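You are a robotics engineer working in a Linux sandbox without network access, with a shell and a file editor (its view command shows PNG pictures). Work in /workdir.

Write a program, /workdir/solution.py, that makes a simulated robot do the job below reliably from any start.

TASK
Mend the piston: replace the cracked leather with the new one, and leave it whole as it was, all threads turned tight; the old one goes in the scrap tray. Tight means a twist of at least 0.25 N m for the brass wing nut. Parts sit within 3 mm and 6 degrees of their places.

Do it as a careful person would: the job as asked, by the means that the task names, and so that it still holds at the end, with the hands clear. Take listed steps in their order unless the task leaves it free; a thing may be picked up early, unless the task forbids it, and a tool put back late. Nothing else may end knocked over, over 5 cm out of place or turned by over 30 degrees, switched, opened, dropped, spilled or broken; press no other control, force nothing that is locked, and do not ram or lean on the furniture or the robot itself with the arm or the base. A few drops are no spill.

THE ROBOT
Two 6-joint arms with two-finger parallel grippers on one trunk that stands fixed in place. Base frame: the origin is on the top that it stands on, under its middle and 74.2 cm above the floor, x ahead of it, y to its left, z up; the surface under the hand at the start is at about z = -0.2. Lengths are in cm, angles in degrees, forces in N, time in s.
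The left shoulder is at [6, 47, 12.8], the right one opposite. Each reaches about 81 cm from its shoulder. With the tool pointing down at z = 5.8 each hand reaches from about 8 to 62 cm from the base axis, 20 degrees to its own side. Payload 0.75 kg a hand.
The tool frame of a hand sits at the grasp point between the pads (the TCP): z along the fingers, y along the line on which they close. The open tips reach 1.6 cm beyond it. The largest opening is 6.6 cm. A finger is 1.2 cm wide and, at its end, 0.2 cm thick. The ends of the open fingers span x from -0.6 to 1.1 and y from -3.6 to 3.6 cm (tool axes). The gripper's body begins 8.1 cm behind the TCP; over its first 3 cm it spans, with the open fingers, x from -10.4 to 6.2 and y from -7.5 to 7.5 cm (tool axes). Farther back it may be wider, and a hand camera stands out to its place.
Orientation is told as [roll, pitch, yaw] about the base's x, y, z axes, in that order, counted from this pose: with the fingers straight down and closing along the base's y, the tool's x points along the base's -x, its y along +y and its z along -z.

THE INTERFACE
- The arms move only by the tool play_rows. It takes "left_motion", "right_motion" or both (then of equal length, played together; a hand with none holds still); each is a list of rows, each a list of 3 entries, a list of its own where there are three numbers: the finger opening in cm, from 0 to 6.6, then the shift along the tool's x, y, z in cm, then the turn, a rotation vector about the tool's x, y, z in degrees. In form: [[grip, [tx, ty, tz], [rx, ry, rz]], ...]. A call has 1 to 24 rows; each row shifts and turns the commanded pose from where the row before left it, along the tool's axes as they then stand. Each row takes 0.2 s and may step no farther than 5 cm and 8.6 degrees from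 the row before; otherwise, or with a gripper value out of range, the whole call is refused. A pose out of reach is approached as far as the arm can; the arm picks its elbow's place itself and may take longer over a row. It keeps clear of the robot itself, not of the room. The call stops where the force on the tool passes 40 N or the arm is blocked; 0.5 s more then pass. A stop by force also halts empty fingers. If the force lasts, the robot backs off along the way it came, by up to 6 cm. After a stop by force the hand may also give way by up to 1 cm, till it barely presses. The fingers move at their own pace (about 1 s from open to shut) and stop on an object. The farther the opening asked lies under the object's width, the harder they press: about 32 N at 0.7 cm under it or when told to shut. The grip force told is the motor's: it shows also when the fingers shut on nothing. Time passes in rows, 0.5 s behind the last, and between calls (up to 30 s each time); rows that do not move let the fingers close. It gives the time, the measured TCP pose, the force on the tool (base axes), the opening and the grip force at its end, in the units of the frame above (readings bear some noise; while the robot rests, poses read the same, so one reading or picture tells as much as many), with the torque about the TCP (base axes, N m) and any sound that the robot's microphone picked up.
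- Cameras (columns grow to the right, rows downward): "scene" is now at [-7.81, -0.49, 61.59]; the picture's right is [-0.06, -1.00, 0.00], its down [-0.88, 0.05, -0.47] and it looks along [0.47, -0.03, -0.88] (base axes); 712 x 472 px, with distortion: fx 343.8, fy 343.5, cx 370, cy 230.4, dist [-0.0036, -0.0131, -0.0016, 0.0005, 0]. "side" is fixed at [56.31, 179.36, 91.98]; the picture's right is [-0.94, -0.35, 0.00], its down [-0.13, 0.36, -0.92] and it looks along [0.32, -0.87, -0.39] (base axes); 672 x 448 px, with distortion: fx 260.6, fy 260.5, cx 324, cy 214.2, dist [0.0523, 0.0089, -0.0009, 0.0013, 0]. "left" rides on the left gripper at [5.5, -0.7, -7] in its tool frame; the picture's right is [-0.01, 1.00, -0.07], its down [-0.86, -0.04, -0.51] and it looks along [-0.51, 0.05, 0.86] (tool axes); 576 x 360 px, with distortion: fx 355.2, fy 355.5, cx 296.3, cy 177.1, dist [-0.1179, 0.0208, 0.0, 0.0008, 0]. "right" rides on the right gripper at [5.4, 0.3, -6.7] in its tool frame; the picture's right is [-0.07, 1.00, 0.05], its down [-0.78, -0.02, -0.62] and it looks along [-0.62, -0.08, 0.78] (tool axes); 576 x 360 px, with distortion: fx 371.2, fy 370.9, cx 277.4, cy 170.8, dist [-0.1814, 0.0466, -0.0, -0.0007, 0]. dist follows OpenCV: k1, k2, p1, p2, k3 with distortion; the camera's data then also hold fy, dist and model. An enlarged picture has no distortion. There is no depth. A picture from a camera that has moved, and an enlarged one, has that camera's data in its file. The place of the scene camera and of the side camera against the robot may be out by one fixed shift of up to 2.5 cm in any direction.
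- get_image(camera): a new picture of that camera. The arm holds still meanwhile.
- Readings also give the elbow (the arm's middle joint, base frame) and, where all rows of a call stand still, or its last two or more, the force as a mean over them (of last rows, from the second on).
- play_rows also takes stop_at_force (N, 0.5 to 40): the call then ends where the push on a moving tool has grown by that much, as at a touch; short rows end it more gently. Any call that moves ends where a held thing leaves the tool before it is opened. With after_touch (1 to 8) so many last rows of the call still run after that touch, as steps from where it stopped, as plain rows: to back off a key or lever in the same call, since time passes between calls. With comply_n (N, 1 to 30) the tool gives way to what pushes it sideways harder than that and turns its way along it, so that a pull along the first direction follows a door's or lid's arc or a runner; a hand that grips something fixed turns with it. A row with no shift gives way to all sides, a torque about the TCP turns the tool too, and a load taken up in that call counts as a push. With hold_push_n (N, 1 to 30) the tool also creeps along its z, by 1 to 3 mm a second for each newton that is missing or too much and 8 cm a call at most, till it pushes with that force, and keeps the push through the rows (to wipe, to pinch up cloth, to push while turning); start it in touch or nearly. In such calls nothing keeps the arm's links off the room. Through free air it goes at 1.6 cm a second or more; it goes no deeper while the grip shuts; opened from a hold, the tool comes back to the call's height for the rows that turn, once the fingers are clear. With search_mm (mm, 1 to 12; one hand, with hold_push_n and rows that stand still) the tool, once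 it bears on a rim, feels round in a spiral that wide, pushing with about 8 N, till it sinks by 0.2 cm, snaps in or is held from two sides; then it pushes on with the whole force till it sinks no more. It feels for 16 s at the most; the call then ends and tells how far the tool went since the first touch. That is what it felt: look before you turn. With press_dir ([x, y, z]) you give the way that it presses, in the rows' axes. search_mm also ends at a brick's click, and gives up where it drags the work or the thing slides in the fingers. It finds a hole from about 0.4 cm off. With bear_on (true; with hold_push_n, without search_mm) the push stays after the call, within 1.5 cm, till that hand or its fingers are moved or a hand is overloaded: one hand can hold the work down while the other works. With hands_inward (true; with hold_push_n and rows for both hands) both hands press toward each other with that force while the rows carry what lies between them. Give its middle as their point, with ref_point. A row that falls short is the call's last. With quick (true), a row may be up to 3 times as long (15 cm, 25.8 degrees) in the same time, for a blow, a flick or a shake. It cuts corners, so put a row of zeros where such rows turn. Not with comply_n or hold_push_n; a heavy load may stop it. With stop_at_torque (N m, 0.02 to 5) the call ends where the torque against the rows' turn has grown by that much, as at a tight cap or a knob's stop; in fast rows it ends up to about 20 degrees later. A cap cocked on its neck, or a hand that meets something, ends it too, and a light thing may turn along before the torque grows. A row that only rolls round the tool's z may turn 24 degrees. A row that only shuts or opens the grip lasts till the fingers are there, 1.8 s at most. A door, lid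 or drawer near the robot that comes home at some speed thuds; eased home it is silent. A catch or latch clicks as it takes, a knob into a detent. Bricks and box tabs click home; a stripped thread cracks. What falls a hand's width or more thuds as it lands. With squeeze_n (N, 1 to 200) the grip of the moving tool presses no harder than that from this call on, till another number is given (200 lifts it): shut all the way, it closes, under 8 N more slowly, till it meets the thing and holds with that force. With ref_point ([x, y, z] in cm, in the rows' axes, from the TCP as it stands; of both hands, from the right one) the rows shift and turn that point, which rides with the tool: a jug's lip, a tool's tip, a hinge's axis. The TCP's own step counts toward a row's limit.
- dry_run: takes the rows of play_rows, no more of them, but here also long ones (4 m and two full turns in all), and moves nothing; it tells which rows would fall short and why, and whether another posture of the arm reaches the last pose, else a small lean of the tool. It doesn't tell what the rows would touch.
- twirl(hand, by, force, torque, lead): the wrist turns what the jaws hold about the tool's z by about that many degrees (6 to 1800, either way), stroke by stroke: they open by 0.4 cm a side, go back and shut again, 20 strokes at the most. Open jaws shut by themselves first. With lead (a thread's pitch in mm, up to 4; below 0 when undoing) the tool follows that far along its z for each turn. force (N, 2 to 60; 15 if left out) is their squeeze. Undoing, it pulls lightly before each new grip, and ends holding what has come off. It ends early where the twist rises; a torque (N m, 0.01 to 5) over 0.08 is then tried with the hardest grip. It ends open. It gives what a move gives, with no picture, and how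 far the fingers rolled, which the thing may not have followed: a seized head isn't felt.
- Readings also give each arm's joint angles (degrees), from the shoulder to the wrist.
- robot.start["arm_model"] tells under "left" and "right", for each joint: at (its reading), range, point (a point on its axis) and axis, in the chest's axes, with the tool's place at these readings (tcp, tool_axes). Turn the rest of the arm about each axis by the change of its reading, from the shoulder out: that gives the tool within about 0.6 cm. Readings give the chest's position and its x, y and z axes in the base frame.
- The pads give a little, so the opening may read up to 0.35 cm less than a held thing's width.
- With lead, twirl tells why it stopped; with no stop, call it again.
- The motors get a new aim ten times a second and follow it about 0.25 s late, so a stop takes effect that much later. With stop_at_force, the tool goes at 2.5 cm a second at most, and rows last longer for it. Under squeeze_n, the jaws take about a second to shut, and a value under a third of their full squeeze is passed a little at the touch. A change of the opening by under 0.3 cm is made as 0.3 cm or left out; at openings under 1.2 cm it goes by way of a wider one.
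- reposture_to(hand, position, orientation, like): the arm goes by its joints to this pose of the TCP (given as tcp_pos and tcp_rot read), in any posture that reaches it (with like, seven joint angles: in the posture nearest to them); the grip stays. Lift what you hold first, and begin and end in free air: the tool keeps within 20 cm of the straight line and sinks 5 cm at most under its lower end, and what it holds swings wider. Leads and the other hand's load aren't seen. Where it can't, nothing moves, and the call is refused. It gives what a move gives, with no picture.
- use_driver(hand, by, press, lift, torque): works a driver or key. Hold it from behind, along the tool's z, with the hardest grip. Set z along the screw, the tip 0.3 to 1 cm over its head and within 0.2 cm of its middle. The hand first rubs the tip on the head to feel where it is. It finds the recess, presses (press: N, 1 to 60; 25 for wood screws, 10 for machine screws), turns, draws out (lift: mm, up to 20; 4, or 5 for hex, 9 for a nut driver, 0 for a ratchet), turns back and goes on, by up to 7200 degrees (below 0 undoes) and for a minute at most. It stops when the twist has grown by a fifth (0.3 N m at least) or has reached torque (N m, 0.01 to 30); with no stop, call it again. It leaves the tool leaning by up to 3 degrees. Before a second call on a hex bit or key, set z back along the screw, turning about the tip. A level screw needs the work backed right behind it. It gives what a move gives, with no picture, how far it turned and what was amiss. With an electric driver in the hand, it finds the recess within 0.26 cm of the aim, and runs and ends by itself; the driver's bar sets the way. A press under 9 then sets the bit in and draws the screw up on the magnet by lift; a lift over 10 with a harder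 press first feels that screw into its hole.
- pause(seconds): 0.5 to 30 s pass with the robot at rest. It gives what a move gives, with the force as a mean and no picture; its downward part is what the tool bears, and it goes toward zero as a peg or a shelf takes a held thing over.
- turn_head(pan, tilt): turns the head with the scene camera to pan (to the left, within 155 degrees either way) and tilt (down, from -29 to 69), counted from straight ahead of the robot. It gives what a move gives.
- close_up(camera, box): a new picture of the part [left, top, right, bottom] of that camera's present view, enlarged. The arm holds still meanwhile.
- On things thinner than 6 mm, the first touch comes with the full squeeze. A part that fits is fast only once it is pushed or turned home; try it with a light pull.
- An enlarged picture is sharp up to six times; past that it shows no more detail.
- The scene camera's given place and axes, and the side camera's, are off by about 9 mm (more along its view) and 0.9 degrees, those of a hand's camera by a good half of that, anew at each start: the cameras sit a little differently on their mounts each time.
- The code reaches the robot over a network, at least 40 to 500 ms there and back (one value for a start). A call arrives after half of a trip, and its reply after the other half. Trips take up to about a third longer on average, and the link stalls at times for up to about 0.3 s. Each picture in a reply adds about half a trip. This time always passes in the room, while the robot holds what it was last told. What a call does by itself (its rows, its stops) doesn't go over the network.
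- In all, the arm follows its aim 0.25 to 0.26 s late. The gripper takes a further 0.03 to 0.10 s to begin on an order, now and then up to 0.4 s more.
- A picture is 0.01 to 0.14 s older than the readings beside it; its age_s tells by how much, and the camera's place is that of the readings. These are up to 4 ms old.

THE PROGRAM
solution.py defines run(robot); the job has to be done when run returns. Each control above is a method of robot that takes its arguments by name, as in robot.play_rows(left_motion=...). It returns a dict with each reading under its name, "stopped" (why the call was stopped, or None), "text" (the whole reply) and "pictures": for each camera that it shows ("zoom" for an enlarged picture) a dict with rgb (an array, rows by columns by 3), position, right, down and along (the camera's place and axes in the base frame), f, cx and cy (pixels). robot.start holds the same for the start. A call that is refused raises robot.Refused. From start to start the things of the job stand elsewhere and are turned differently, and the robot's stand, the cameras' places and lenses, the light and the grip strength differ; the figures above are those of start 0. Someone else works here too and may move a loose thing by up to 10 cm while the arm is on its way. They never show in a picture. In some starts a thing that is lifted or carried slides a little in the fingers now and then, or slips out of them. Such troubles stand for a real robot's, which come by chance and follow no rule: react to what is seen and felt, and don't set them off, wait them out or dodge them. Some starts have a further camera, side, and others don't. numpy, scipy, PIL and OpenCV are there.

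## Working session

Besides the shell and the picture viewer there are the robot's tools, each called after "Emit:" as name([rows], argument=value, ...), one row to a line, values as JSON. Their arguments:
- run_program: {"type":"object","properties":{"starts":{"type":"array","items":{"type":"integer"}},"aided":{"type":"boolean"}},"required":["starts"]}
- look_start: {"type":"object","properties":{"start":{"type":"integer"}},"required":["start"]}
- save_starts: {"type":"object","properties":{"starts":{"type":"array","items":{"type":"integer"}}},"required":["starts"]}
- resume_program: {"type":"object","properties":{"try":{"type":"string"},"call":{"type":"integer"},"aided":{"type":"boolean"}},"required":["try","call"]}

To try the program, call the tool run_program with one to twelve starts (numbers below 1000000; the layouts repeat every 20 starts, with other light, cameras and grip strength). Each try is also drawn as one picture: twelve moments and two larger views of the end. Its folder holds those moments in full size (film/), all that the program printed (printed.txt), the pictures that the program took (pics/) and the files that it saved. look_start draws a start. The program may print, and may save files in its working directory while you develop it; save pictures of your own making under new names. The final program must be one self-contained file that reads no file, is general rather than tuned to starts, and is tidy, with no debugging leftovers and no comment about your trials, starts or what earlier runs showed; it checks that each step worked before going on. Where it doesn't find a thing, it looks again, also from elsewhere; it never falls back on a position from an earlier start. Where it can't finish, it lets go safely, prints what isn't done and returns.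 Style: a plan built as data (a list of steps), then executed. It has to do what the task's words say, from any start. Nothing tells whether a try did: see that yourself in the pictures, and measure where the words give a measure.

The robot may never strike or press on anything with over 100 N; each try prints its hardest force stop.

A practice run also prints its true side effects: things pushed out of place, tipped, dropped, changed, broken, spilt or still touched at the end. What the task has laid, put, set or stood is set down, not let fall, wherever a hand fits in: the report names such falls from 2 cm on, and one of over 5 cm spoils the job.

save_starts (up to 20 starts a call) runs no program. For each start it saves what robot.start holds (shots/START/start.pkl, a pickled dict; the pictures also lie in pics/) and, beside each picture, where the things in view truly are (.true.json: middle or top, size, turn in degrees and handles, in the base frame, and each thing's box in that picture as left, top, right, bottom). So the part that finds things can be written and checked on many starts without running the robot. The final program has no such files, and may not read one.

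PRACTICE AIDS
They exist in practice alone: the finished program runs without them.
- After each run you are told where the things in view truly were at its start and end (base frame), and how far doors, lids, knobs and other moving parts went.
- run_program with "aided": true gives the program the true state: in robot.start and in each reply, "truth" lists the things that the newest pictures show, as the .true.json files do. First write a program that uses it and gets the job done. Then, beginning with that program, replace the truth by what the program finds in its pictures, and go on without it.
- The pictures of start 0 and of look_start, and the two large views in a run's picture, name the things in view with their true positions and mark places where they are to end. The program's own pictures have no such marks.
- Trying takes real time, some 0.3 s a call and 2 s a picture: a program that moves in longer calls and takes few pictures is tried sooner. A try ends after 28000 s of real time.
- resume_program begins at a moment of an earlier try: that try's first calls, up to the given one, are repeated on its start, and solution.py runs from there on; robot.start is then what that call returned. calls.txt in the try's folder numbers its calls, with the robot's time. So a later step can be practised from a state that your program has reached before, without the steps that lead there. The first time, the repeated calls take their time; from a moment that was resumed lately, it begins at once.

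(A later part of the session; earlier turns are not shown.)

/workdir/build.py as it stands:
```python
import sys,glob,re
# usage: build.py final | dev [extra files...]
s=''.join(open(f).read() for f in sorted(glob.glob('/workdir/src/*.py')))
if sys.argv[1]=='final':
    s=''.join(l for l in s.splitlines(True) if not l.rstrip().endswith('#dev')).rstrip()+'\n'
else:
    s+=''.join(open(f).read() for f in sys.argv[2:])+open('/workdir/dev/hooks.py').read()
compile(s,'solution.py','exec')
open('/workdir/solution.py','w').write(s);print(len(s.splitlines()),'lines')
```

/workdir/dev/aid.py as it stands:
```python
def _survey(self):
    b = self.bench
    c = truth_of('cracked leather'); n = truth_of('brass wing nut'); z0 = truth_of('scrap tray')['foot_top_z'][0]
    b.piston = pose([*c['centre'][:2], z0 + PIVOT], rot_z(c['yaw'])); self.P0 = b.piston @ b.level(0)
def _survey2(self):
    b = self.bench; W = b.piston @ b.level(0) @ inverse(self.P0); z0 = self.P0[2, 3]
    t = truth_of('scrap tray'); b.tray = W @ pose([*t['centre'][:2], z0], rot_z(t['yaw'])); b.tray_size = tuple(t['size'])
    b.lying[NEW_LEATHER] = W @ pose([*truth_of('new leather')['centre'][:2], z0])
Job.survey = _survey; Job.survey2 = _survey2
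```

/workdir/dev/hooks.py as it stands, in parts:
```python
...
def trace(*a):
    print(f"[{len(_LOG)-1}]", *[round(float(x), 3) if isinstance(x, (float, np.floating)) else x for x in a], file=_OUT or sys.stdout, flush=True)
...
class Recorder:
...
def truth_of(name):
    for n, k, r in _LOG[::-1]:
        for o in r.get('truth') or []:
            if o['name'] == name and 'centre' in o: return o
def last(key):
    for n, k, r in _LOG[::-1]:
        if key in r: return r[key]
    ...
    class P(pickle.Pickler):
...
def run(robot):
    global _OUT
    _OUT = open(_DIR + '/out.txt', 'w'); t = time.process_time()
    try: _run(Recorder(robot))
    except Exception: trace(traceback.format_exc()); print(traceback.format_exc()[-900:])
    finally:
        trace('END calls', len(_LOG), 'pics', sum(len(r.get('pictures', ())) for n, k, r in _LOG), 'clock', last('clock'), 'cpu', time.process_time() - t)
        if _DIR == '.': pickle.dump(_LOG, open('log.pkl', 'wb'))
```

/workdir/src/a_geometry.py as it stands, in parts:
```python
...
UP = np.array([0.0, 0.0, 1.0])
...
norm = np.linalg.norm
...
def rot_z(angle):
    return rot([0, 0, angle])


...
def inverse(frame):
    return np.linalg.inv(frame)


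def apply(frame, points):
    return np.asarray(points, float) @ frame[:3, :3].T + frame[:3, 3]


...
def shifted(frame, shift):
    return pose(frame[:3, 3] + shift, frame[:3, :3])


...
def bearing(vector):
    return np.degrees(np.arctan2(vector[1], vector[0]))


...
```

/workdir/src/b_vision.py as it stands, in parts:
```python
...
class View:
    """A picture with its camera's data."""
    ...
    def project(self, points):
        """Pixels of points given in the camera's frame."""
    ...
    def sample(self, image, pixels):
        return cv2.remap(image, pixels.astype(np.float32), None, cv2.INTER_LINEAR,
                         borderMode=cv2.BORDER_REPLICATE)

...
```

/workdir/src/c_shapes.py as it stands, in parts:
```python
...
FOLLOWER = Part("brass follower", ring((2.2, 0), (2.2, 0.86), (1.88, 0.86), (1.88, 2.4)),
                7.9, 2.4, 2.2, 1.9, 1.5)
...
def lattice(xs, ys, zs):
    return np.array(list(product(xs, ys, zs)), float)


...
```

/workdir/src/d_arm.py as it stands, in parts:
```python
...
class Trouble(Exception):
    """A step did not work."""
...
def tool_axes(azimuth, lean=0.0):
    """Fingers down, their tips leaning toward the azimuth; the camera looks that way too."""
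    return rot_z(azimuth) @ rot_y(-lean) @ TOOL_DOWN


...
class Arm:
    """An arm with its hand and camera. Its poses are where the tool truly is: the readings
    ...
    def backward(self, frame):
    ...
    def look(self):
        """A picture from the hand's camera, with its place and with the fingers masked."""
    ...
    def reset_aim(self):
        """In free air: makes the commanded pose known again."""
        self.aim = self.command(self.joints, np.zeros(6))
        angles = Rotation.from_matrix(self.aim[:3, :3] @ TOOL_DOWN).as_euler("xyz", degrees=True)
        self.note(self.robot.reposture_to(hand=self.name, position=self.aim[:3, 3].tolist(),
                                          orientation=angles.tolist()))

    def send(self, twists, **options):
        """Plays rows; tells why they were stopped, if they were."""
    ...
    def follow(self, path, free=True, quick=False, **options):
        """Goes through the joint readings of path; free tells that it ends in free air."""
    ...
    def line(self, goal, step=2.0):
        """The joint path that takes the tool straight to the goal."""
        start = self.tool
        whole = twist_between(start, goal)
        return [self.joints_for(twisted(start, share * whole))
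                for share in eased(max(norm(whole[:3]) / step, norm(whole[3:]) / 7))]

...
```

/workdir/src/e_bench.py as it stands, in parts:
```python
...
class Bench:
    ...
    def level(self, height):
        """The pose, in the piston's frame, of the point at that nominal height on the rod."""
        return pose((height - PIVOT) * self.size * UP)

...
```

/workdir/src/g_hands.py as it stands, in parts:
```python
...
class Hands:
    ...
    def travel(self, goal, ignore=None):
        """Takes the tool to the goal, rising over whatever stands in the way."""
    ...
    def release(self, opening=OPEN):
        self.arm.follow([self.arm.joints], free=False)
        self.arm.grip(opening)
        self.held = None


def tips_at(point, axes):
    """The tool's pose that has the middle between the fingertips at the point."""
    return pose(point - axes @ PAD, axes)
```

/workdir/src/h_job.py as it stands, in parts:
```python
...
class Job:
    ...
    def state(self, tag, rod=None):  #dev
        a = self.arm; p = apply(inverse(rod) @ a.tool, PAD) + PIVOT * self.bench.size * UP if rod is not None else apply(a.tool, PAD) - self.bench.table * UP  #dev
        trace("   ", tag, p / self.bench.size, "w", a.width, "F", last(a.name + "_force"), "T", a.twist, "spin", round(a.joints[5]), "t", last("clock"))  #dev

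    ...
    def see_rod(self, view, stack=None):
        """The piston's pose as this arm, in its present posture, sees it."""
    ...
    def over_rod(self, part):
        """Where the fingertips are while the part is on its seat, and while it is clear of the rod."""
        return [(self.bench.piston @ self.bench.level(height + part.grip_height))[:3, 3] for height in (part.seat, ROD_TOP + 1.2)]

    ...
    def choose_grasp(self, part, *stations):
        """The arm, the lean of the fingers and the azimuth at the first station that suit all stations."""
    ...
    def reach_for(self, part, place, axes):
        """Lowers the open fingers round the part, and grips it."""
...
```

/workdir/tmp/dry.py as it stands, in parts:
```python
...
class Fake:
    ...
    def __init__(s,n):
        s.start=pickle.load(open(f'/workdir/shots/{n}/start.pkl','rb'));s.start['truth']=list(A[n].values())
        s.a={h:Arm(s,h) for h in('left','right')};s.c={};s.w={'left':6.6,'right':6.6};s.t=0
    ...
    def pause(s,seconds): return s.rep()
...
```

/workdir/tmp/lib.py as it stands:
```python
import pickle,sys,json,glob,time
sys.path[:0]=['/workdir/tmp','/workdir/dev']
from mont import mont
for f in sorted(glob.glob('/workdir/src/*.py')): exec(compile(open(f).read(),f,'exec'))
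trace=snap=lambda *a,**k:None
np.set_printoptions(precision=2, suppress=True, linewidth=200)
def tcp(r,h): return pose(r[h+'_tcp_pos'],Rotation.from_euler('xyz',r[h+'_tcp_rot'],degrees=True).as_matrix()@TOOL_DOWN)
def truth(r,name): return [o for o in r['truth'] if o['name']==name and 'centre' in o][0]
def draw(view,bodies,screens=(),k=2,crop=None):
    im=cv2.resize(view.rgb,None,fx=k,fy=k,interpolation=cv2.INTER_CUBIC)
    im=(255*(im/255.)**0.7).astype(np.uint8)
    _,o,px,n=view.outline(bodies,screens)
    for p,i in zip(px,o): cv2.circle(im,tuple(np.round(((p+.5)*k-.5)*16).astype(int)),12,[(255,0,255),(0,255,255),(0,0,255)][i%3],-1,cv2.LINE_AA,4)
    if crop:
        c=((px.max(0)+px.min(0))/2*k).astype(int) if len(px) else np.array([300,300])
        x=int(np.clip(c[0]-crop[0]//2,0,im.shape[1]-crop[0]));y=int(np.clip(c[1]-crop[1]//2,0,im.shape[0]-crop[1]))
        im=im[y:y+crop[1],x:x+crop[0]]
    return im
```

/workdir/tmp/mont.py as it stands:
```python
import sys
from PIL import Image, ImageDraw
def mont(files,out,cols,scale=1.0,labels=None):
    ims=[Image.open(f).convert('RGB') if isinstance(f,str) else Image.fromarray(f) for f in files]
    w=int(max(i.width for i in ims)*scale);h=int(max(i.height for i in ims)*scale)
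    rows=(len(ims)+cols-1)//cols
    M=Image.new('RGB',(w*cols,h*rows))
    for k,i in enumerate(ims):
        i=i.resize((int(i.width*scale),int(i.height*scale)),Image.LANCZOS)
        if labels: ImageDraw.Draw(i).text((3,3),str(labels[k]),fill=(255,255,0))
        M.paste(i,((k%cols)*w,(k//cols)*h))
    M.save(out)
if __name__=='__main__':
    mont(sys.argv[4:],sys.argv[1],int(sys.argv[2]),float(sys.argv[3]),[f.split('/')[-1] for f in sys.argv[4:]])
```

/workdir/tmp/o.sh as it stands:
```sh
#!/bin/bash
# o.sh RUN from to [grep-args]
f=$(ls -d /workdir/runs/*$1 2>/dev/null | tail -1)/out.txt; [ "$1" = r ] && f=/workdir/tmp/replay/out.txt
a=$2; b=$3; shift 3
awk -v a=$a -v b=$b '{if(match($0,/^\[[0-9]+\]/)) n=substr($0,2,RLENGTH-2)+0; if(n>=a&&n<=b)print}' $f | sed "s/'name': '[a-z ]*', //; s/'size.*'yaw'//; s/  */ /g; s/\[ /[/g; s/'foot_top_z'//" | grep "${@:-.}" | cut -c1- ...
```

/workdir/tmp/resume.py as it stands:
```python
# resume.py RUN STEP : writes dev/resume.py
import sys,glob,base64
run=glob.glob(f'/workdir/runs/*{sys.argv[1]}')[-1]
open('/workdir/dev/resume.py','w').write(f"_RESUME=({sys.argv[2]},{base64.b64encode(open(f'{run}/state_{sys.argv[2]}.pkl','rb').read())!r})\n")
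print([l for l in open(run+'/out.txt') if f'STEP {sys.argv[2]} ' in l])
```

View /workdir/tmp/a.jpg

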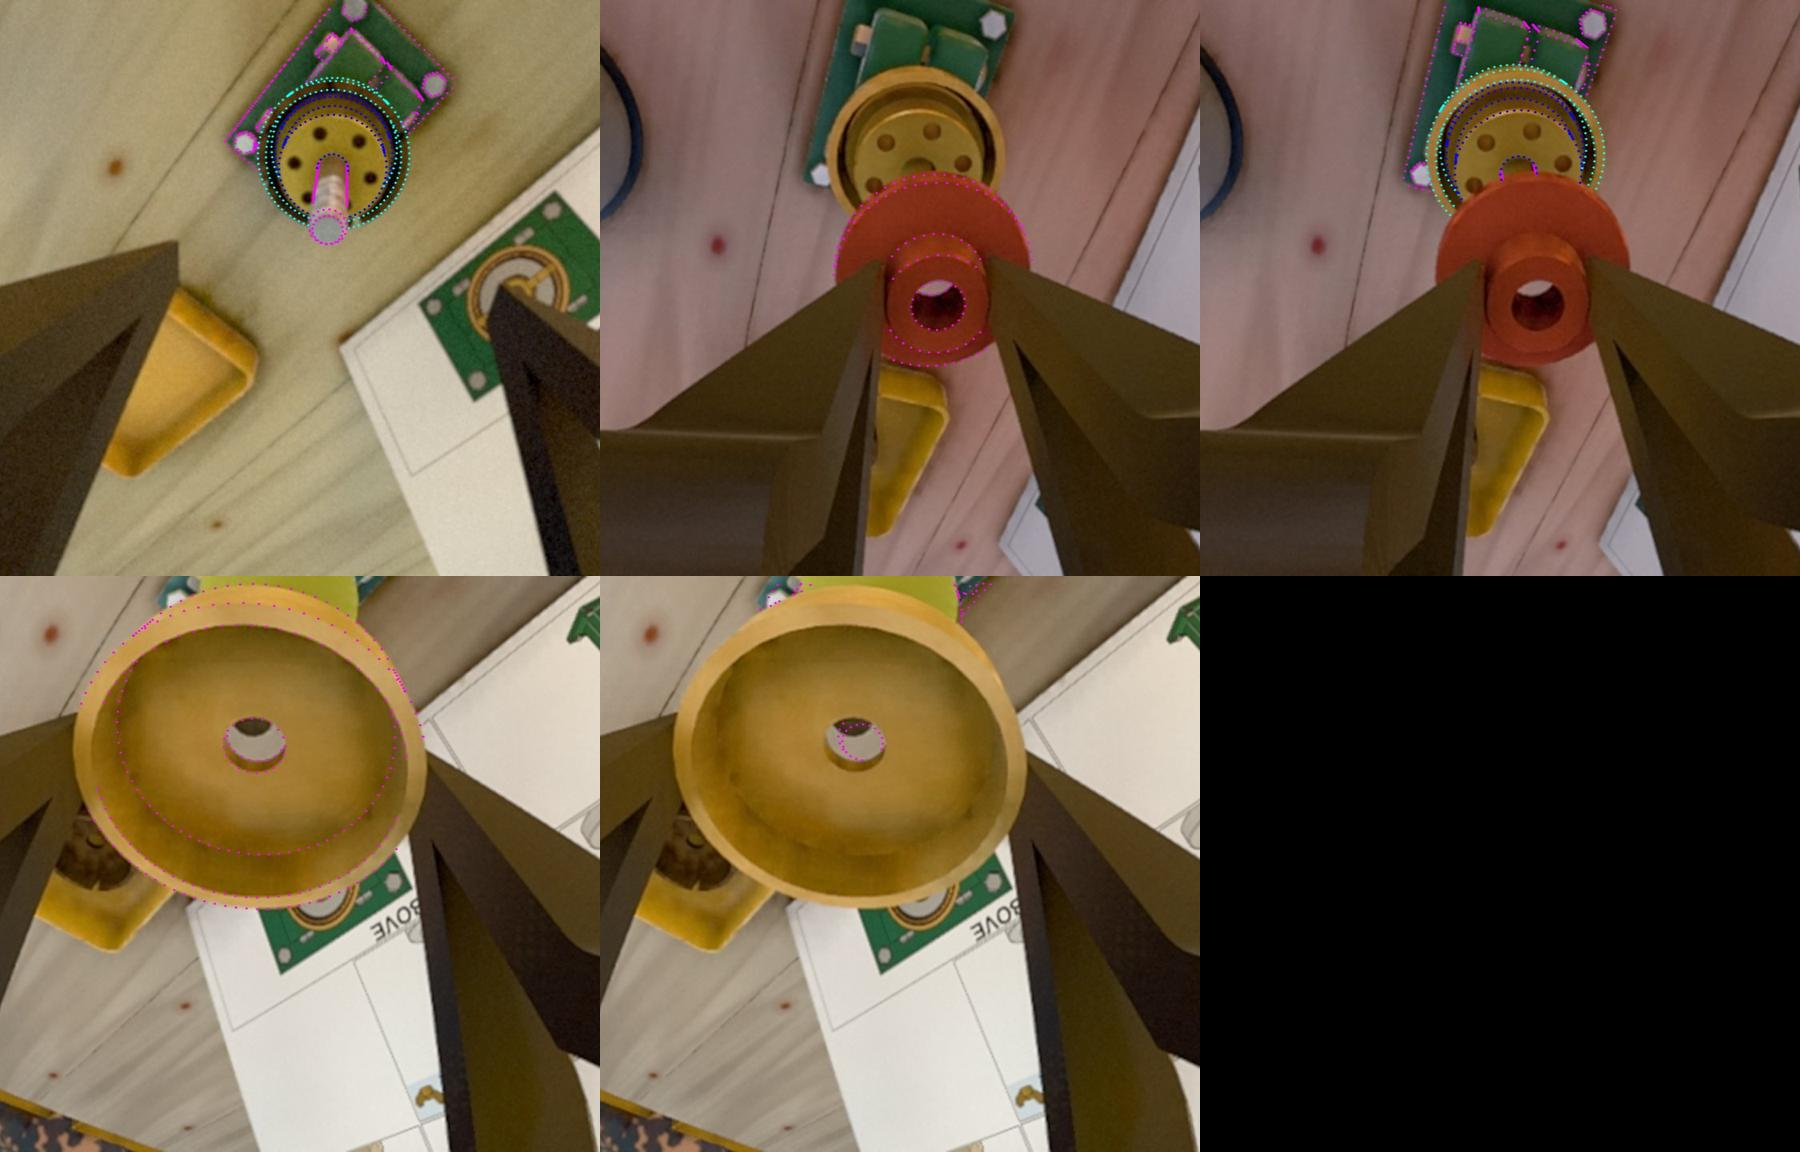

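```bash
cd /workdir && python tmp/resume.py 012_start2 10 && cat > dev/e7.py <<'E'
def _exp(self, part):
    arm=self.arm;hands=self.hands
    def T(tag): 
        self.state(tag); trace('      ',*[(o['centre'],o['yaw'],o['tilt']) for o in (truth_of('brass follower'),truth_of('cracked leather'))])
    place=self.bench.lying[FOLLOWER]
    axes=tool_axes(bearing(place[:3,3]-arm.shoulder))
    for up in (0.5,0.0):
        self.reach_for(FOLLOWER,shifted(place,up*UP),axes);T('gripped')
        low=arm.tool
        arm.follow(arm.line(shifted(low,1.5*UP),.3));T('lifted')
        self.robot.pause(seconds=3);T('waited')
        if up==0:
            arm.send([np.array([0,0,0,0,0,a]) for a in (20,-20,20,-20,0)],quick=True);T('twirled')
            arm.send([np.array([0,0,a,0,0,0]) for a in (-2,2,-2,2,-2,0)],quick=True);T('shaken')
            arm.reset_aim()
        arm.follow(arm.line(low,.3));T('down')
        hands.release();T('released')
    raise Trouble('end')
Job.scrap=_exp
E
python build.py dev dev/aid.py dev/resume.py dev/e7.py; sed -i 's/print(traceback.format_exc()\[-900:\])/print(traceback.format_exc()[-250:])/' dev/hooks.py;  python build.py dev dev/aid.py dev/resume.py dev/e7.py
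```

```text
['[145] STEP 10 scrap cracked leather 331.8\n']
1367 lines
1367 lines
```

Emit:
resume_program(try="012_start2", call=145, aided=true)

```text
start 2: the program ran to its end; ended at 373 s after 18 calls; force stops 0; side effects: the hand isn't clear of pp follower; picture: runs/013_start2/film.png
truly, at the start (base frame, cm): new leather middle [23.1, 16.7, 0.1], turned 23.0 degrees; brass follower middle [28.2, 5.5, 7.9], turned -95.0 degrees; red rubber valve middle [28.2, 5.5, 9.6], turned -95.0 degrees; steel valve guard middle [28.2, 5.5, 10.9], turned -95.0 degrees; white spacer middle [28.2, 5.5, 12.0], turned -95.0 degrees; brass wing nut middle [28.2, 5.5, 13.7], turned -95.0 degrees; cracked leather middle [28.2, 5.5, 7.1], turned -95.0 degrees; scrap tray top [27.2, -14.9, -0.2], turned -99.0 degrees; scrap tray middle [27.2, -14.9, 0.8], turned -99.0 degrees; piston leaflet middle [48.0, 12.9, 11.8], turned -97.0 degrees
truly, at the end (base frame, cm): new leather middle [23.1, 16.7, 0.1], turned 23.0 degrees; brass follower middle [6.2, 11.7, 0.9], turned -125.0 degrees; red rubber valve middle [25.8, 25.4, 0.0], turned -81.0 degrees; steel valve guard middle [13.7, 18.0, 0.0], turned -109.0 degrees; white spacer middle [31.8, 19.7, -0.1], turned -80.0 degrees; brass wing nut middle [15.4, 8.8, 0.5], turned 82.0 degrees; cracked leather middle [6.3, 11.7, 0.1], turned -124.0 degrees; scrap tray top [27.2, -14.9, -0.2], turned -99.0 degrees; scrap tray middle [27.2, -14.9, 0.8], turned -99.0 degrees; piston leaflet middle [48.0, 12.9, 11.8], turned -97.0 degrees
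 _run(Recorder(robot))
         ~~~~^^^^^^^^^^^^^^^^^
  File "solution.py", line 1274, in run
    getattr(job, action)(*parts)
    ~~~~~~~~~~~~~~~~~~~~^^^^^^^^
  File "solution.py", line 1303, in _exp
    raise Trouble('end')
<run_path>.Trouble: end
```

```bash
cd /workdir && tmp/o.sh 013_start2 0 420 -E "^\[" | grep -v settle
```

```text
[0] STEP 10 scrap cracked leather 332.2
[2] gripped brass follower 1.805 [-0.1 -0. 1.35] 19.7
[2] gripped [7.08 13.07 2.41] w 3.34 F [0.9, 3.7, 0.9] T -0.01 spin 2 t 337.0
[2] ([6.3, 11.7, 0.9], -124.0, 0) ([6.3, 11.7, 0.1], -124.0, 0)
[3] lifted [7.07 13.15 3.9 ] w 3.34 F [0.0, -3.8, -3.3] T -0.01 spin 2 t 339.8
[3] ([6.4, 11.8, 2.2], -124.0, 0) ([6.3, 11.7, 0.1], -124.0, 0)
[4] waited [7.07 13.15 3.9 ] w 3.34 F [-0.2, -5.1, -2.6] T -0.01 spin 2 t 343.8
[4] ([6.4, 11.8, 2.2], -124.0, 0) ([6.3, 11.7, 0.1], -124.0, 0)
[5] down [7.19 13.04 2.43] w 3.34 F [0.6, 1.1, -0.1] T 0.01 spin 2 t 346.3
[5] ([6.4, 11.7, 0.9], -124.0, 0) ([6.3, 11.7, 0.1], -124.0, 0)
[7] released [7.1 13.03 2.44] w 6.61 F [-0.6, 1.1, -0.3] T -0.02 spin 2 t 349.1
[7] ([6.4, 11.6, 0.9], -124.0, 0) ([6.3, 11.7, 0.1], -124.0, 0)
[10] gripped brass follower 1.805 [0.01 0.02 1.36] 19.7
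[10] gripped [7.04 12.96 1.87] w 3.34 F [0.1, -2.1, 0.0] T -0.02 spin 2 t 354.5
[10] ([6.3, 11.7, 0.9], -125.0, 0) ([6.3, 11.7, 0.1], -124.0, 0)
[11] lifted [7. 12.97 3.43] w 3.34 F [-0.2, -2.3, -3.4] T 0.0 spin 2 t 357.0
[11] ([6.3, 11.7, 2.3], -125.0, 0) ([6.3, 11.7, 0.1], -124.0, 0)
[12] waited [7. 12.97 3.43] w 3.34 F [-0.6, -1.6, -4.4] T 0.0 spin 2 t 360.9
[12] ([6.3, 11.7, 2.3], -125.0, 0) ([6.3, 11.7, 0.1], -124.0, 0)
[13] twirled [7.08 12.94 3.41] w 3.34 F [0.9, -3.7, -4.1] T 0.01 spin 3 t 362.9
[13] ([6.4, 11.7, 2.3], -125.0, 0) ([6.3, 11.7, 0.1], -124.0, 0)
[14] shaken [7.06 12.98 5.47] w 3.34 F [-1.1, 0.1, -6.3] T -0.01 spin 2 t 365.1
[14] ([6.3, 11.7, 4.1], -125.0, 1) ([6.3, 11.7, 0.1], -124.0, 0)
[16] down [7.01 12.97 1.87] w 3.34 F [0.6, -0.7, -0.8] T -0.03 spin 2 t 370.4
[16] ([6.3, 11.7, 0.9], -125.0, 0) ([6.3, 11.7, 0.1], -124.0, 0)
[18] released [6.91 12.95 1.89] w 6.57 F [-0.6, -1.6, -0.7] T 0.01 spin 2 t 373.2
[18] ([6.2, 11.7, 0.9], -125.0, 0) ([6.3, 11.7, 0.1], -124.0, 0)
[18] Traceback (most recent call last):
[18] END calls 19 pics 1 clock 373.2 cpu 0.132
```

```bash
cd /workdir && python tmp/resume.py 012_start2 9 && cat > dev/e7.py <<'E'
def _exp(self, part):
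    arm=self.arm;hands=self.hands;bench=self.bench
    def T(tag): 
        trace(tag,last('left_force'),*[(o['centre'][2],o['yaw']) for o in (truth_of('brass follower'),truth_of('cracked leather'))])
    low, high = self.over_rod(part)
    axes = self.choose_grasp(part, (low, high))
    hands.travel(tips_at(high, axes))
    rod = self.see_rod(self.arm.look())
    place=rod @ bench.level(part.seat)
    for up in (0.45,0.2):
        self.reach_for(FOLLOWER,shifted(place,up*UP),axes);T('gripped')
        low=arm.tool
        arm.follow(arm.line(shifted(low,1.5*UP),.3));T('lifted')
        if up==.2:
            for p in(.2,.4,.6,.9):
                arm.follow(arm.line(shifted(low,-p*UP),.3),free=False);T('pressed')
                arm.follow(arm.line(shifted(low,1.5*UP),.3));T('lifted')
        arm.follow(arm.line(shifted(low,.15*UP),.3));T('down')
        hands.release();T('released')
    raise SystemExit
Job.lay_aside=_exp
E
sed -i 's/    except Exception: trace(traceback/    except SystemExit: pass\n    except Exception: trace(traceback/' dev/hooks.py;  python build.py dev dev/aid.py dev/resume.py dev/e7.py
```

```text
['[133] STEP 9 lay_aside brass follower 303.0\n']
1370 lines
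```

Emit:
resume_program(try="012_start2", call=133, aided=true)

```text
start 2: the program ran to its end; ended at 359 s after 23 calls; force stops 0; side effects: the hand isn't clear of pp follower; picture: runs/014_start2/film.png
truly, at the start (base frame, cm): new leather middle [23.1, 16.7, 0.1], turned 23.0 degrees; brass follower middle [28.2, 5.5, 7.9], turned -95.0 degrees; red rubber valve middle [28.2, 5.5, 9.6], turned -95.0 degrees; steel valve guard middle [28.2, 5.5, 10.9], turned -95.0 degrees; white spacer middle [28.2, 5.5, 12.0], turned -95.0 degrees; brass wing nut middle [28.2, 5.5, 13.7], turned -95.0 degrees; cracked leather middle [28.2, 5.5, 7.1], turned -95.0 degrees; scrap tray top [27.2, -14.9, -0.2], turned -99.0 degrees; scrap tray middle [27.2, -14.9, 0.8], turned -99.0 degrees; piston leaflet middle [48.0, 12.9, 11.8], turned -97.0 degrees
truly, at the end (base frame, cm): new leather middle [23.1, 16.7, 0.1], turned 23.0 degrees; brass follower middle [28.3, 5.4, 7.9], turned -97.0 degrees; red rubber valve middle [25.8, 25.4, 0.0], turned -81.0 degrees; steel valve guard middle [13.7, 18.0, 0.0], turned -109.0 degrees; white spacer middle [31.8, 19.7, -0.1], turned -80.0 degrees; brass wing nut middle [15.4, 8.8, 0.5], turned 82.0 degrees; cracked leather middle [28.2, 5.5, 7.1], turned -95.0 degrees; scrap tray top [27.2, -14.9, -0.2], turned -99.0 degrees; piston leaflet middle [48.0, 12.9, 11.8], turned -97.0 degrees; scrap tray middle [27.2, -14.9, 0.8], turned -99.0 degrees
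```

```bash
cd /workdir && tmp/o.sh 014_start2 0 420 -E "^\[" | grep -v settle
```

```text
[0] STEP 9 lay_aside brass follower 303.6
[0] grasp left 0 0.0 0.981
[0] travel [28.71 4.95 17.87] 3 2.285 2.0
[2] rod 0.531 [-0. -0.14 -0.04 0.36 -0.11 0.06]
[4] gripped brass follower 1.827 [-0.05 -0.05 1.12] 18.9
[4] gripped [-2.3, 2.9, 0.8] (7.9, -95.0) (7.1, -95.0)
[5] lifted [-0.5, 0.0, -2.9] (9.1, -97.0) (7.1, -95.0)
[6] down [0.1, -0.8, -0.2] (8.0, -97.0) (7.1, -95.0)
[8] released [-1.6, 3.7, -1.4] (7.9, -97.0) (7.1, -95.0)
[11] gripped brass follower 1.805 [-0.08 -0.04 1.45] 20.2
[11] gripped [-2.1, 3.1, -0.8] (7.9, -97.0) (7.1, -95.0)
[12] lifted [-0.9, 1.5, -3.9] (9.1, -97.0) (7.1, -95.0)
[13] pressed [0.7, -2.2, 10.0] (7.9, -97.0) (7.1, -95.0)
[14] lifted [-0.9, 3.2, -3.2] (9.4, -97.0) (7.1, -95.0)
[15] pressed [-1.4, 2.8, 8.7] (7.9, -97.0) (7.1, -95.0)
[16] lifted [0.1, 0.0, -2.5] (9.3, -97.0) (7.1, -95.0)
[17] pressed [-0.9, 0.8, 11.8] (7.9, -97.0) (7.1, -95.0)
[18] lifted [-0.2, 0.5, -3.2] (9.3, -97.0) (7.1, -95.0)
[19] pressed [-0.8, 2.2, 13.7] (7.9, -97.0) (7.1, -95.0)
[20] lifted [-0.8, 1.0, -2.3] (9.5, -97.0) (7.1, -95.0)
[21] down [1.8, -3.7, -0.7] (8.1, -97.0) (7.1, -95.0)
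[23] released [1.5, 0.0, -0.5] (7.9, -97.0) (7.1, -95.0)
[23] END calls 24 pics 2 clock 358.6 cpu 0.55
```

```bash
cd /workdir && cat > tmp/t.py <<'E'
from lib import *
for R in('012_start13','012_start2','012_start4','012_start0'):
    L=pickle.load(open(f'/workdir/runs/{R}/log.pkl','rb'));out=[]
    class F: start=L[0][2]
    for i in range(2,len(L)):
        n,k,r=L[i]
        if n=='play_rows' and 'squeeze_n' in k and L[i-1][0]=='play_rows':
            h='left' if 'left_motion' in k else 'right'
            if h+'_motion' not in L[i-1][1] or k[h+'_motion'][0][0]>2.2: continue
            rows=L[i-1][1][h+'_motion'];d=sum(x[1][2] for x in rows)
            a=Arm(F,h);dq=a.backward(tcp(r,h))-a.backward(tcp(L[i-1][2],h))
            if k['squeeze_n']!=30 or i%6==0: print(R[9:],i,len(rows),round(d,1),(tcp(r,h)-tcp(L[i-1][2],h))[:3,3],dq,r[h+'_width'])
E
cd tmp; python t.py | sort -k4 -n | awk 'NR%2==0 || $4>1'
```

```text
4 136 1 -1.1 [ 0.02 -0.01  0.14] [ 0.06 -0.24  0.13 -0.1  -0.19  0.08] 3.67
4 98 1 -1.0 [0.01 0.   0.01] [ 0.01  0.01 -0.04  0.    0.03  0.01] 2.18
2 113 1 -0.9 [0.01 0.03 0.  ] [ 0.03 -0.04  0.07  0.   -0.03  0.03] 3.72
13 238 1 -0.2 [ 0.   -0.02  0.  ] [ 0.01 -0.02  0.03 -0.   -0.1   0.01] 1.89
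13 197 1 -0.0 [0. 0. 0.] [0. 0. 0. 0. 0. 0.] 5.57
0 153 1 0.9 [-0.05  0.11 -0.22] [-0.07  0.22  0.1   0.09  0.19 -0.08] 3.75
4 150 5 1.1 [ 0.03 -0.05 -0.12] [-0.01  0.04  0.15 -0.1  -0.09  0.01] 5.51
2 159 1 1.2 [ 0.06 -0.13 -0.08] [-0.08  0.04  0.05 -0.09  0.22 -0.05] 0.87
4 165 5 2.3 [ 0.02 -0.02  0.  ] [-0.   -0.01  0.02 -0.   -0.1   0.  ] 5.56
13 284 6 2.7 [ 0.    0.04 -0.03] [-0.02 -0.06  0.16  0.08 -0.19 -0.17] 1.93
0 110 7 3.9 [-0.01  0.03 -0.06] [-0.    0.03  0.08 -0.   -0.   -0.  ] 2.21
0 211 7 3.9 [ 0.    0.05 -0.15] [-0.01  0.13  0.21  0.02 -0.34 -0.04] 3.75
13 119 7 4.0 [-0.01  0.01 -0.04] [-0.01  0.06 -0.    0.    0.05 -0.01] 2.25
13 223 7 4.0 [ 0.    0.03 -0.1 ] [-0.02  0.1   0.06  0.07 -0.08 -0.07] 3.84
13 253 7 4.0 [ 0.   -0.04 -0.09] [ 0.11  0.09  0.13 -0.29 -0.41  0.3 ] 4.21
2 100 6 4.1 [ 0.02  0.01 -0.05] [ 0.07  0.02  0.07 -0.1  -0.09 -0.02] 1.98
4 110 8 4.8 [0.01 0.   0.  ] [ 0.01  0.01 -0.02  0.    0.01  0.01] 4.01
0 122 8 5.4 [-0.03  0.   -0.01] [ 0.01 -0.01  0.03 -0.1  -0.03  0.03] 4.12
13 131 8 5.6 [-0.01  0.05 -0.2 ] [ 0.06  0.05  0.31 -0.1  -0.28  0.47] 4.21
2 125 8 6.1 [ 0.01  0.04 -0.05] [ 0.07 -0.03  0.15 -0.1  -0.11  0.2 ] 1.9
4 122 9 6.5 [ 0.02  0.02 -0.01] [ 0.03 -0.02  0.05  0.   -0.03  0.03] 2.09
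13 143 9 7.0 [ 0.   -0.05 -0.15] [ 0.03  0.11  0.14 -0.11 -0.35  0.05] 2.14
2 137 10 8.5 [-0.03 -0.04 -0.16] [-0.05  0.05  0.24 -0.01 -0.39 -0.14] 3.38
```

```bash
cd /workdir && cat > tmp/moves.py <<'E'
# moves.py RUN... : things that moved while no hand was on them
from lib import *
for R in sys.argv[1:]:
  for run in sorted(glob.glob(f'/workdir/runs/{R}*')):
    L=pickle.load(open(run+'/log.pkl','rb'));P={};H=None
    for i,(n,k,r) in enumerate(L):
        H0=H
        if 'left_tcp_pos' in r: H=[(np.array(r[h+'_tcp_pos']),r[h+'_width']) for h in('left','right')]
        for o in r.get('truth') or []:
            if 'centre' not in o: continue
            c=np.array(o['centre']);p=P.get(o['name'])
            if p is not None and norm(c-p[0])>.6 and not (any(norm(h-c)<5.5 and .5<w<6.3 for h,w in H) and any(norm(h-p[0])<5.5 for h,w in p[2])):
                print(run[-11:],p[1],i,r.get('clock'),o['name'],p[0],c,o['tilt'],'hands',[(a[0],b[0],b[1]) for a,b in zip(H0,H) if norm(a[0]-b[0])>.1])
            P[o['name']]=(c,i,H)
E
cd tmp; python moves.py 009 012; python - <<'E'
import pickle
L=pickle.load(open('/workdir/runs/003_start0/log.pkl','rb'))
for n,k,r in L:
    if n in('close_up','turn_head'): print(n,k,{q:(v['rgb'].shape,round(v['f']),v['cx'],v['cy']) for q,v in r['pictures'].items()})
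E
```

```text
/009_start9 239 240 453.7 brass follower [  7.7 -22.6   1.1] [  1.1 -17.2   1.1] 0 hands [(array([ 19.35, -31.32,  25.85]), array([  7.61, -22.33,   6.86]), 6.59)]
close_up {'camera': 'scene', 'box': [np.float64(272.74475681853386), np.float64(215.74531697713513), np.float64(390.74475681853386), np.float64(293.74531697713513)]} {'zoom': ((475, 712, 3), 2072, 587.4, 90.3)}
close_up {'camera': 'left', 'box': [np.float64(238.36760901769742), np.float64(159.95170932045596), np.float64(366.3676090176974), np.float64(239.95170932045596)]} {'zoom': ((358, 576, 3), 1581, 260.5, 76.5)}
close_up {'camera': 'left', 'box': [np.float64(238.36767979315084), np.float64(159.95197581819374), np.float64(366.36767979315084), np.float64(239.95197581819374)]} {'zoom': ((358, 576, 3), 1581, 260.5, 76.5)}
close_up {'camera': 'right', 'box': [np.float64(230.22343788815533), np.float64(110.12466155663503), np.float64(358.22343788815533), np.float64(190.12466155663503)]} {'zoom': ((358, 576, 3), 1638, 211.9, 272.1)}
close_up {'camera': 'right', 'box': [np.float64(229.85207954794947), np.float64(110.13536442725217), np.float64(357.8520795479495), np.float64(190.13536442725217)]} {'zoom': ((358, 576, 3), 1638, 213.2, 272.1)}
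close_up {'camera': 'left', 'box': [np.float64(205.85843561772998), np.float64(120.11039976000987), np.float64(365.85843561773), np.float64(220.11039976000987)]} {'zoom': ((358, 576, 3), 1261, 325.7, 204.3)}
close_up {'camera': 'left', 'box': [np.float64(205.8584354594475), np.float64(120.11134392940576), np.float64(365.8584354594475), np.float64(220.11134392940576)]} {'zoom': ((358, 576, 3), 1261, 325.7, 204.3)}
close_up {'camera': 'left', 'box': [np.float64(205.86163342123945), np.float64(120.1113433923789), np.float64(365.86163342123945), np.float64(220.1113433923789)]} {'zoom': ((358, 576, 3), 1261, 325.7, 204.3)}
```

```bash
cd /workdir && cat > tmp/t.py <<'E'
from lib import *
ims=[]
for n in range(40):
    s=pickle.load(open(f'/workdir/shots/{n}/start.pkl','rb'));v=View(s['pictures']['scene'])
    X,Y=np.meshgrid(np.arange(55,-5,-.25),np.arange(35,-40,-.25),indexing='ij')
    im=v.sample(v.rgb,v.project(apply(inverse(v.frame),np.stack([X,Y,0*X],-1))))
    cv2.putText(im,str(n),(3,20),0,.7,(255,0,255),2);ims.append(im)
mont(ims,'/workdir/tmp/a.jpg',7,.95)
E
cd tmp; python t.py
```

```text
(no output)
```

View /workdir/tmp/a.jpg

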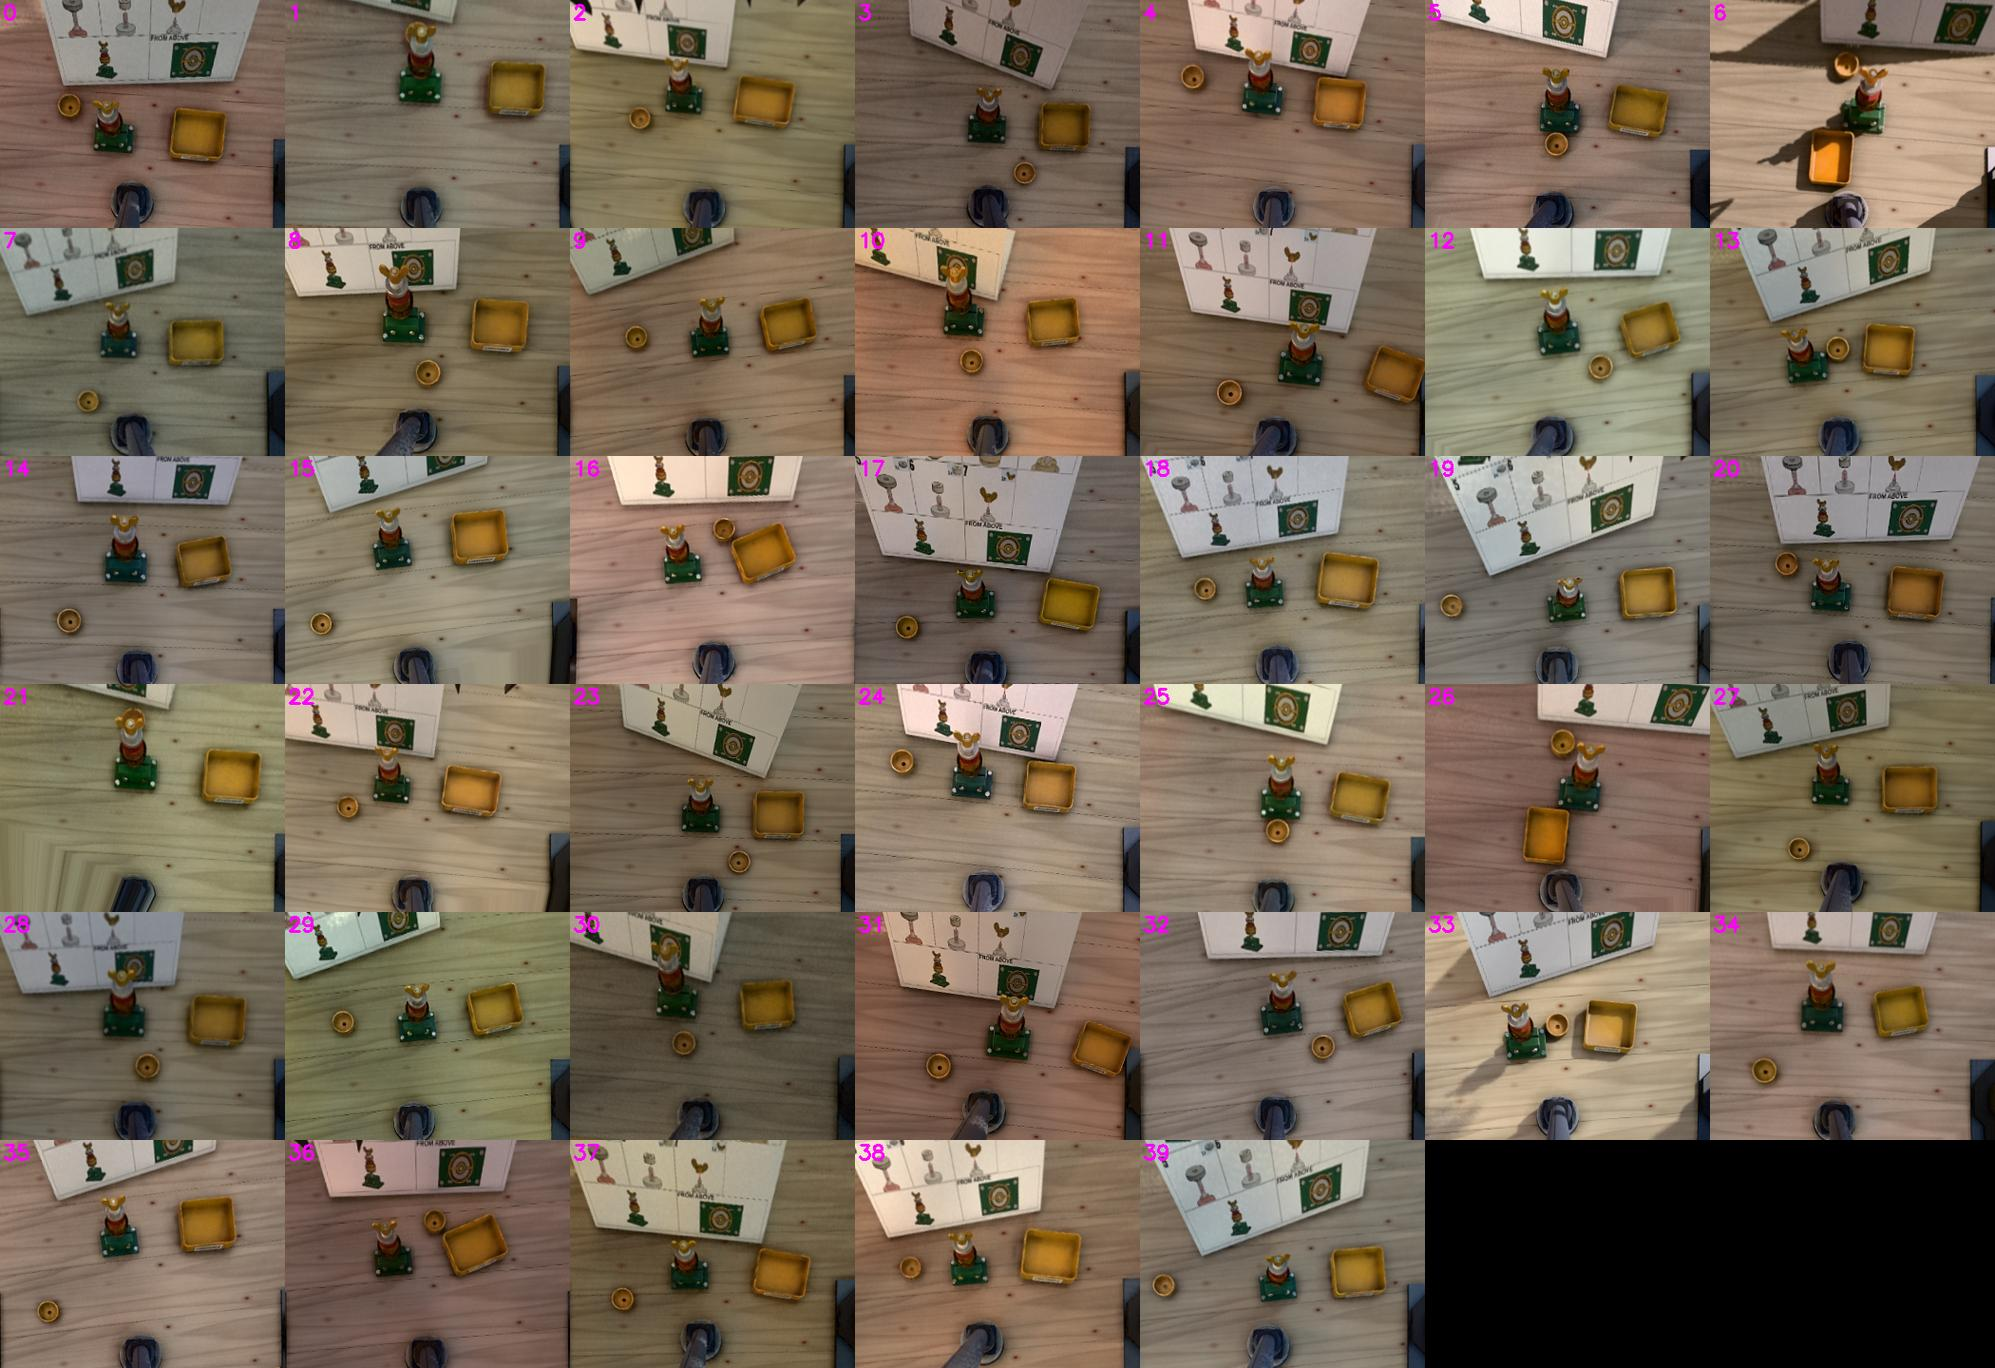

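```bash
cd /workdir && cat > tmp/t.py <<'E'
from lib import *
A=pickle.load(open('/workdir/tmp/layouts.pkl','rb'))
CELL=.25
GRID=lattice(np.arange(-5,75,CELL),np.arange(-45,45,CELL),[0]).reshape(320,360,3)
ims=[]
for n in range(40):
    s=pickle.load(open(f'/workdir/shots/{n}/start.pkl','rb'));v=View(s['pictures']['scene']);T=A[n%20]
    tone=cv2.GaussianBlur(np.log(v.rgb.astype(np.float32)+6),(0,0),1)
    def plan(z): return v.sample(tone,v.project(apply(inverse(v.frame),GRID+z*UP)))
    m=plan(0);base=np.median(m[40:160,60:300],(0,1));r,g,b=np.moveaxis(m-base,-1,0)
    green=g-r;yellow=(r+g)/2-b
    def at(f,c,rad): return f[norm(GRID[...,:2]-c[:2],axis=-1)<rad]
    P=np.array(T['cracked leather']['centre']);Y=np.array(T['scrap tray']['centre'])
    best=[]
    for a in range(-40,41,2):
        pts=GRID@rot_z(a).T;blue=v.sample(v.tone,v.project(apply(inverse(v.frame),pts)))[...,2]
        step=ndimage.uniform_filter1d(np.clip(ndimage.minimum_filter1d(blue,3,0)[4:]-blue[:-4],0,.35),150,1)
        i=np.unravel_index(step.argmax(),step.shape);best.append((step.max(),a,pts[2:][i]))
    sc,a,p=max(best,key=first);e=''
    if 'piston leaflet' in T:
        l=T['piston leaflet'];e=(a-l['yaw']-90,(p-l['centre'])@rot_z(l['yaw']+90)+[l['size'][1]/2,0,l['centre'][2]])
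    print(n,'green',np.percentile(at(green,P,4),[60,85]),'tray',np.percentile(at(yellow,Y,4),[5,50]),'table',np.percentile(abs(green[30:70,210:280]),90).round(2),np.percentile(abs(yellow[30:70,210:280]),85).round(2),'leaf',round(sc,2),max(x[0] for x in best if abs(x[1]-a)>9).round(2),*e)
    ims.append(np.stack([np.clip(yellow*255,0,255),np.clip(green*400,0,255),np.clip(-yellow*800,0,255)],-1).astype(np.uint8)[::-1,::-1].copy())
mont(ims,'/workdir/tmp/a.jpg',8,.6)
E
cd tmp; python t.py
```

```text
0 green [1.08 1.29] tray [0.46 1.02] table 0.04 0.05 leaf 0.35 0.16 1.0 [ 2.37 -3.31  0.  ]
1 green [1.49 1.72] tray [0.76 0.84] table 0.03 0.03 leaf 0.35 0.22
2 green [0.58 0.76] tray [0.65 0.79] table 0.03 0.05 leaf 0.34 0.19 1.0 [ 0.94 -1.49  0.  ]
3 green [0.82 0.96] tray [1.1  1.22] table 0.04 0.04 leaf 0.35 0.22 -2.0 [ 1.1  -0.29  0.  ]
4 green [0.97 1.22] tray [0.66 0.75] table 0.03 0.04 leaf 0.3 0.17 0.0 [ 1.1  -1.42  0.  ]
5 green [1.01 1.19] tray [0.96 1.13] table 0.03 0.03 leaf 0.35 0.25
6 green [0.6 0.9] tray [1.03 1.47] table 0.11 0.19 leaf 0.35 0.28 0.0 [-0.12  0.47  0.  ]
7 green [0.85 1.05] tray [0.77 0.9 ] table 0.19 0.3 leaf 0.35 0.18 -1.0 [0.42 1.03 0.  ]
8 green [1.27 1.59] tray [-0.04  0.79] table 0.03 0.05 leaf 0.32 0.19 -1.0 [ 2.76 -0.52  0.  ]
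9 green [1.28 1.53] tray [0.94 1.06] table 0.04 0.03 leaf 0.35 0.24 0.0 [-0.87 -2.79  0.  ]
10 green [0.91 1.07] tray [0.71 0.85] table 0.04 0.04 leaf 0.35 0.19 -1.0 [-0.06 12.62  0.  ]
11 green [1.11 1.33] tray [0.71 0.81] table 0.2 0.27 leaf 0.32 0.22 0.0 [ 0.87 -2.58  0.  ]
12 green [0.86 1.07] tray [0.63 0.73] table 0.01 0.02 leaf 0.35 0.26 -1.0 [0.36 3.68 0.  ]
13 green [1.26 1.53] tray [0.8  1.03] table 0.03 0.06 leaf 0.35 0.19 0.0 [-0.12 -1.63  0.  ]
14 green [1.11 1.49] tray [0.69 0.83] table 0.18 0.16 leaf 0.35 0.16 -1.0 [-1.89 -1.39  0.  ]
15 green [0.89 1.1 ] tray [0.78 0.93] table 0.03 0.06 leaf 0.35 0.19 1.0 [ 0.67 -0.93  0.  ]
16 green [0.63 1.  ] tray [1.04 1.21] table 0.03 0.02 leaf 0.35 0.18 1.0 [ 1.  -6.8  0. ]
17 green [0.8  1.33] tray [1.46 1.97] table 0.2 0.68 leaf 0.35 0.21 -1.0 [-1.68 -3.54  0.  ]
18 green [0.73 0.96] tray [0.51 0.57] table 0.03 0.05 leaf 0.35 0.19 -2.0 [ 0.48 -2.76  0.  ]
19 green [0.48 0.73] tray [0.68 0.8 ] table 0.03 0.04 leaf 0.35 0.22 -1.0 [-0.16 -0.48  0.  ]
20 green [0.89 1.23] tray [0.67 0.77] table 0.03 0.04 leaf 0.35 0.17 1.0 [ 1.65 -5.32  0.  ]
21 green [1.49 1.84] tray [0.79 0.88] table 0.02 0.04 leaf 0.35 0.2
22 green [0.59 0.82] tray [0.65 0.75] table 0.02 0.04 leaf 0.33 0.26 -1.0 [-0.68  0.47  0.  ]
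23 green [0.87 1.06] tray [0.72 0.84] table 0.04 0.06 leaf 0.35 0.24 0.0 [-0.69 -0.8   0.  ]
24 green [0.63 0.83] tray [0.5  0.61] table 0.02 0.03 leaf 0.3 0.17 0.0 [0.35 1.08 0.  ]
25 green [0.69 0.87] tray [0.75 0.89] table 0.04 0.03 leaf 0.35 0.21
26 green [0.9 1.1] tray [1.3  1.64] table 0.04 0.04 leaf 0.35 0.19 -2.0 [ 1.28 -4.36  0.  ]
27 green [0.94 1.23] tray [-0.15  0.82] table 0.12 0.12 leaf 0.35 0.21 -1.0 [ 3.13 -1.27  0.  ]
28 green [1.34 1.54] tray [0.76 0.83] table 0.03 0.06 leaf 0.3 0.19 -1.0 [-0.48 -0.22  0.  ]
29 green [0.86 1.05] tray [0.65 0.79] table 0.02 0.04 leaf 0.35 0.23 0.0 [-0.37 -0.54  0.  ]
30 green [0.93 1.08] tray [1.01 1.22] table 0.02 0.04 leaf 0.35 0.2 -3.0 [ 1.24 14.62  0.  ]
31 green [1.07 1.28] tray [0.21 0.9 ] table 0.05 0.07 leaf 0.3 0.22 0.0 [ 3.12 -0.33  0.  ]
32 green [0.83 0.96] tray [0.79 0.89] table 0.02 0.03 leaf 0.35 0.27 -1.0 [ 1.49 -3.09  0.  ]
33 green [0.74 1.02] tray [0.22 0.46] table 0.01 0.03 leaf 0.35 0.2 0.0 [ 2.13 -4.13  0.  ]
34 green [0.96 1.1 ] tray [0.96 1.2 ] table 0.06 0.05 leaf 0.35 0.16 -1.0 [-0.08  2.08  0.  ]
35 green [0.99 1.38] tray [0.94 1.05] table 0.18 0.33 leaf 0.35 0.24 1.0 [-1.28 -3.72  0.  ]
36 green [0.27 0.7 ] tray [1.07 1.25] table 0.03 0.05 leaf 0.35 0.19 1.0 [-1.02 -5.58  0.  ]
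37 green [0.99 1.25] tray [0.37 0.86] table 0.07 0.12 leaf 0.35 0.2 -1.0 [ 1.59 -2.6   0.  ]
38 green [0.95 1.28] tray [0.11 0.88] table 0.03 0.03 leaf 0.35 0.2 0.0 [2.08 0.11 0.  ]
39 green [1.08 1.43] tray [0.71 0.89] table 0.03 0.03 leaf 0.35 0.22 -1.0 [ 1.3  -2.76  0.  ]
```

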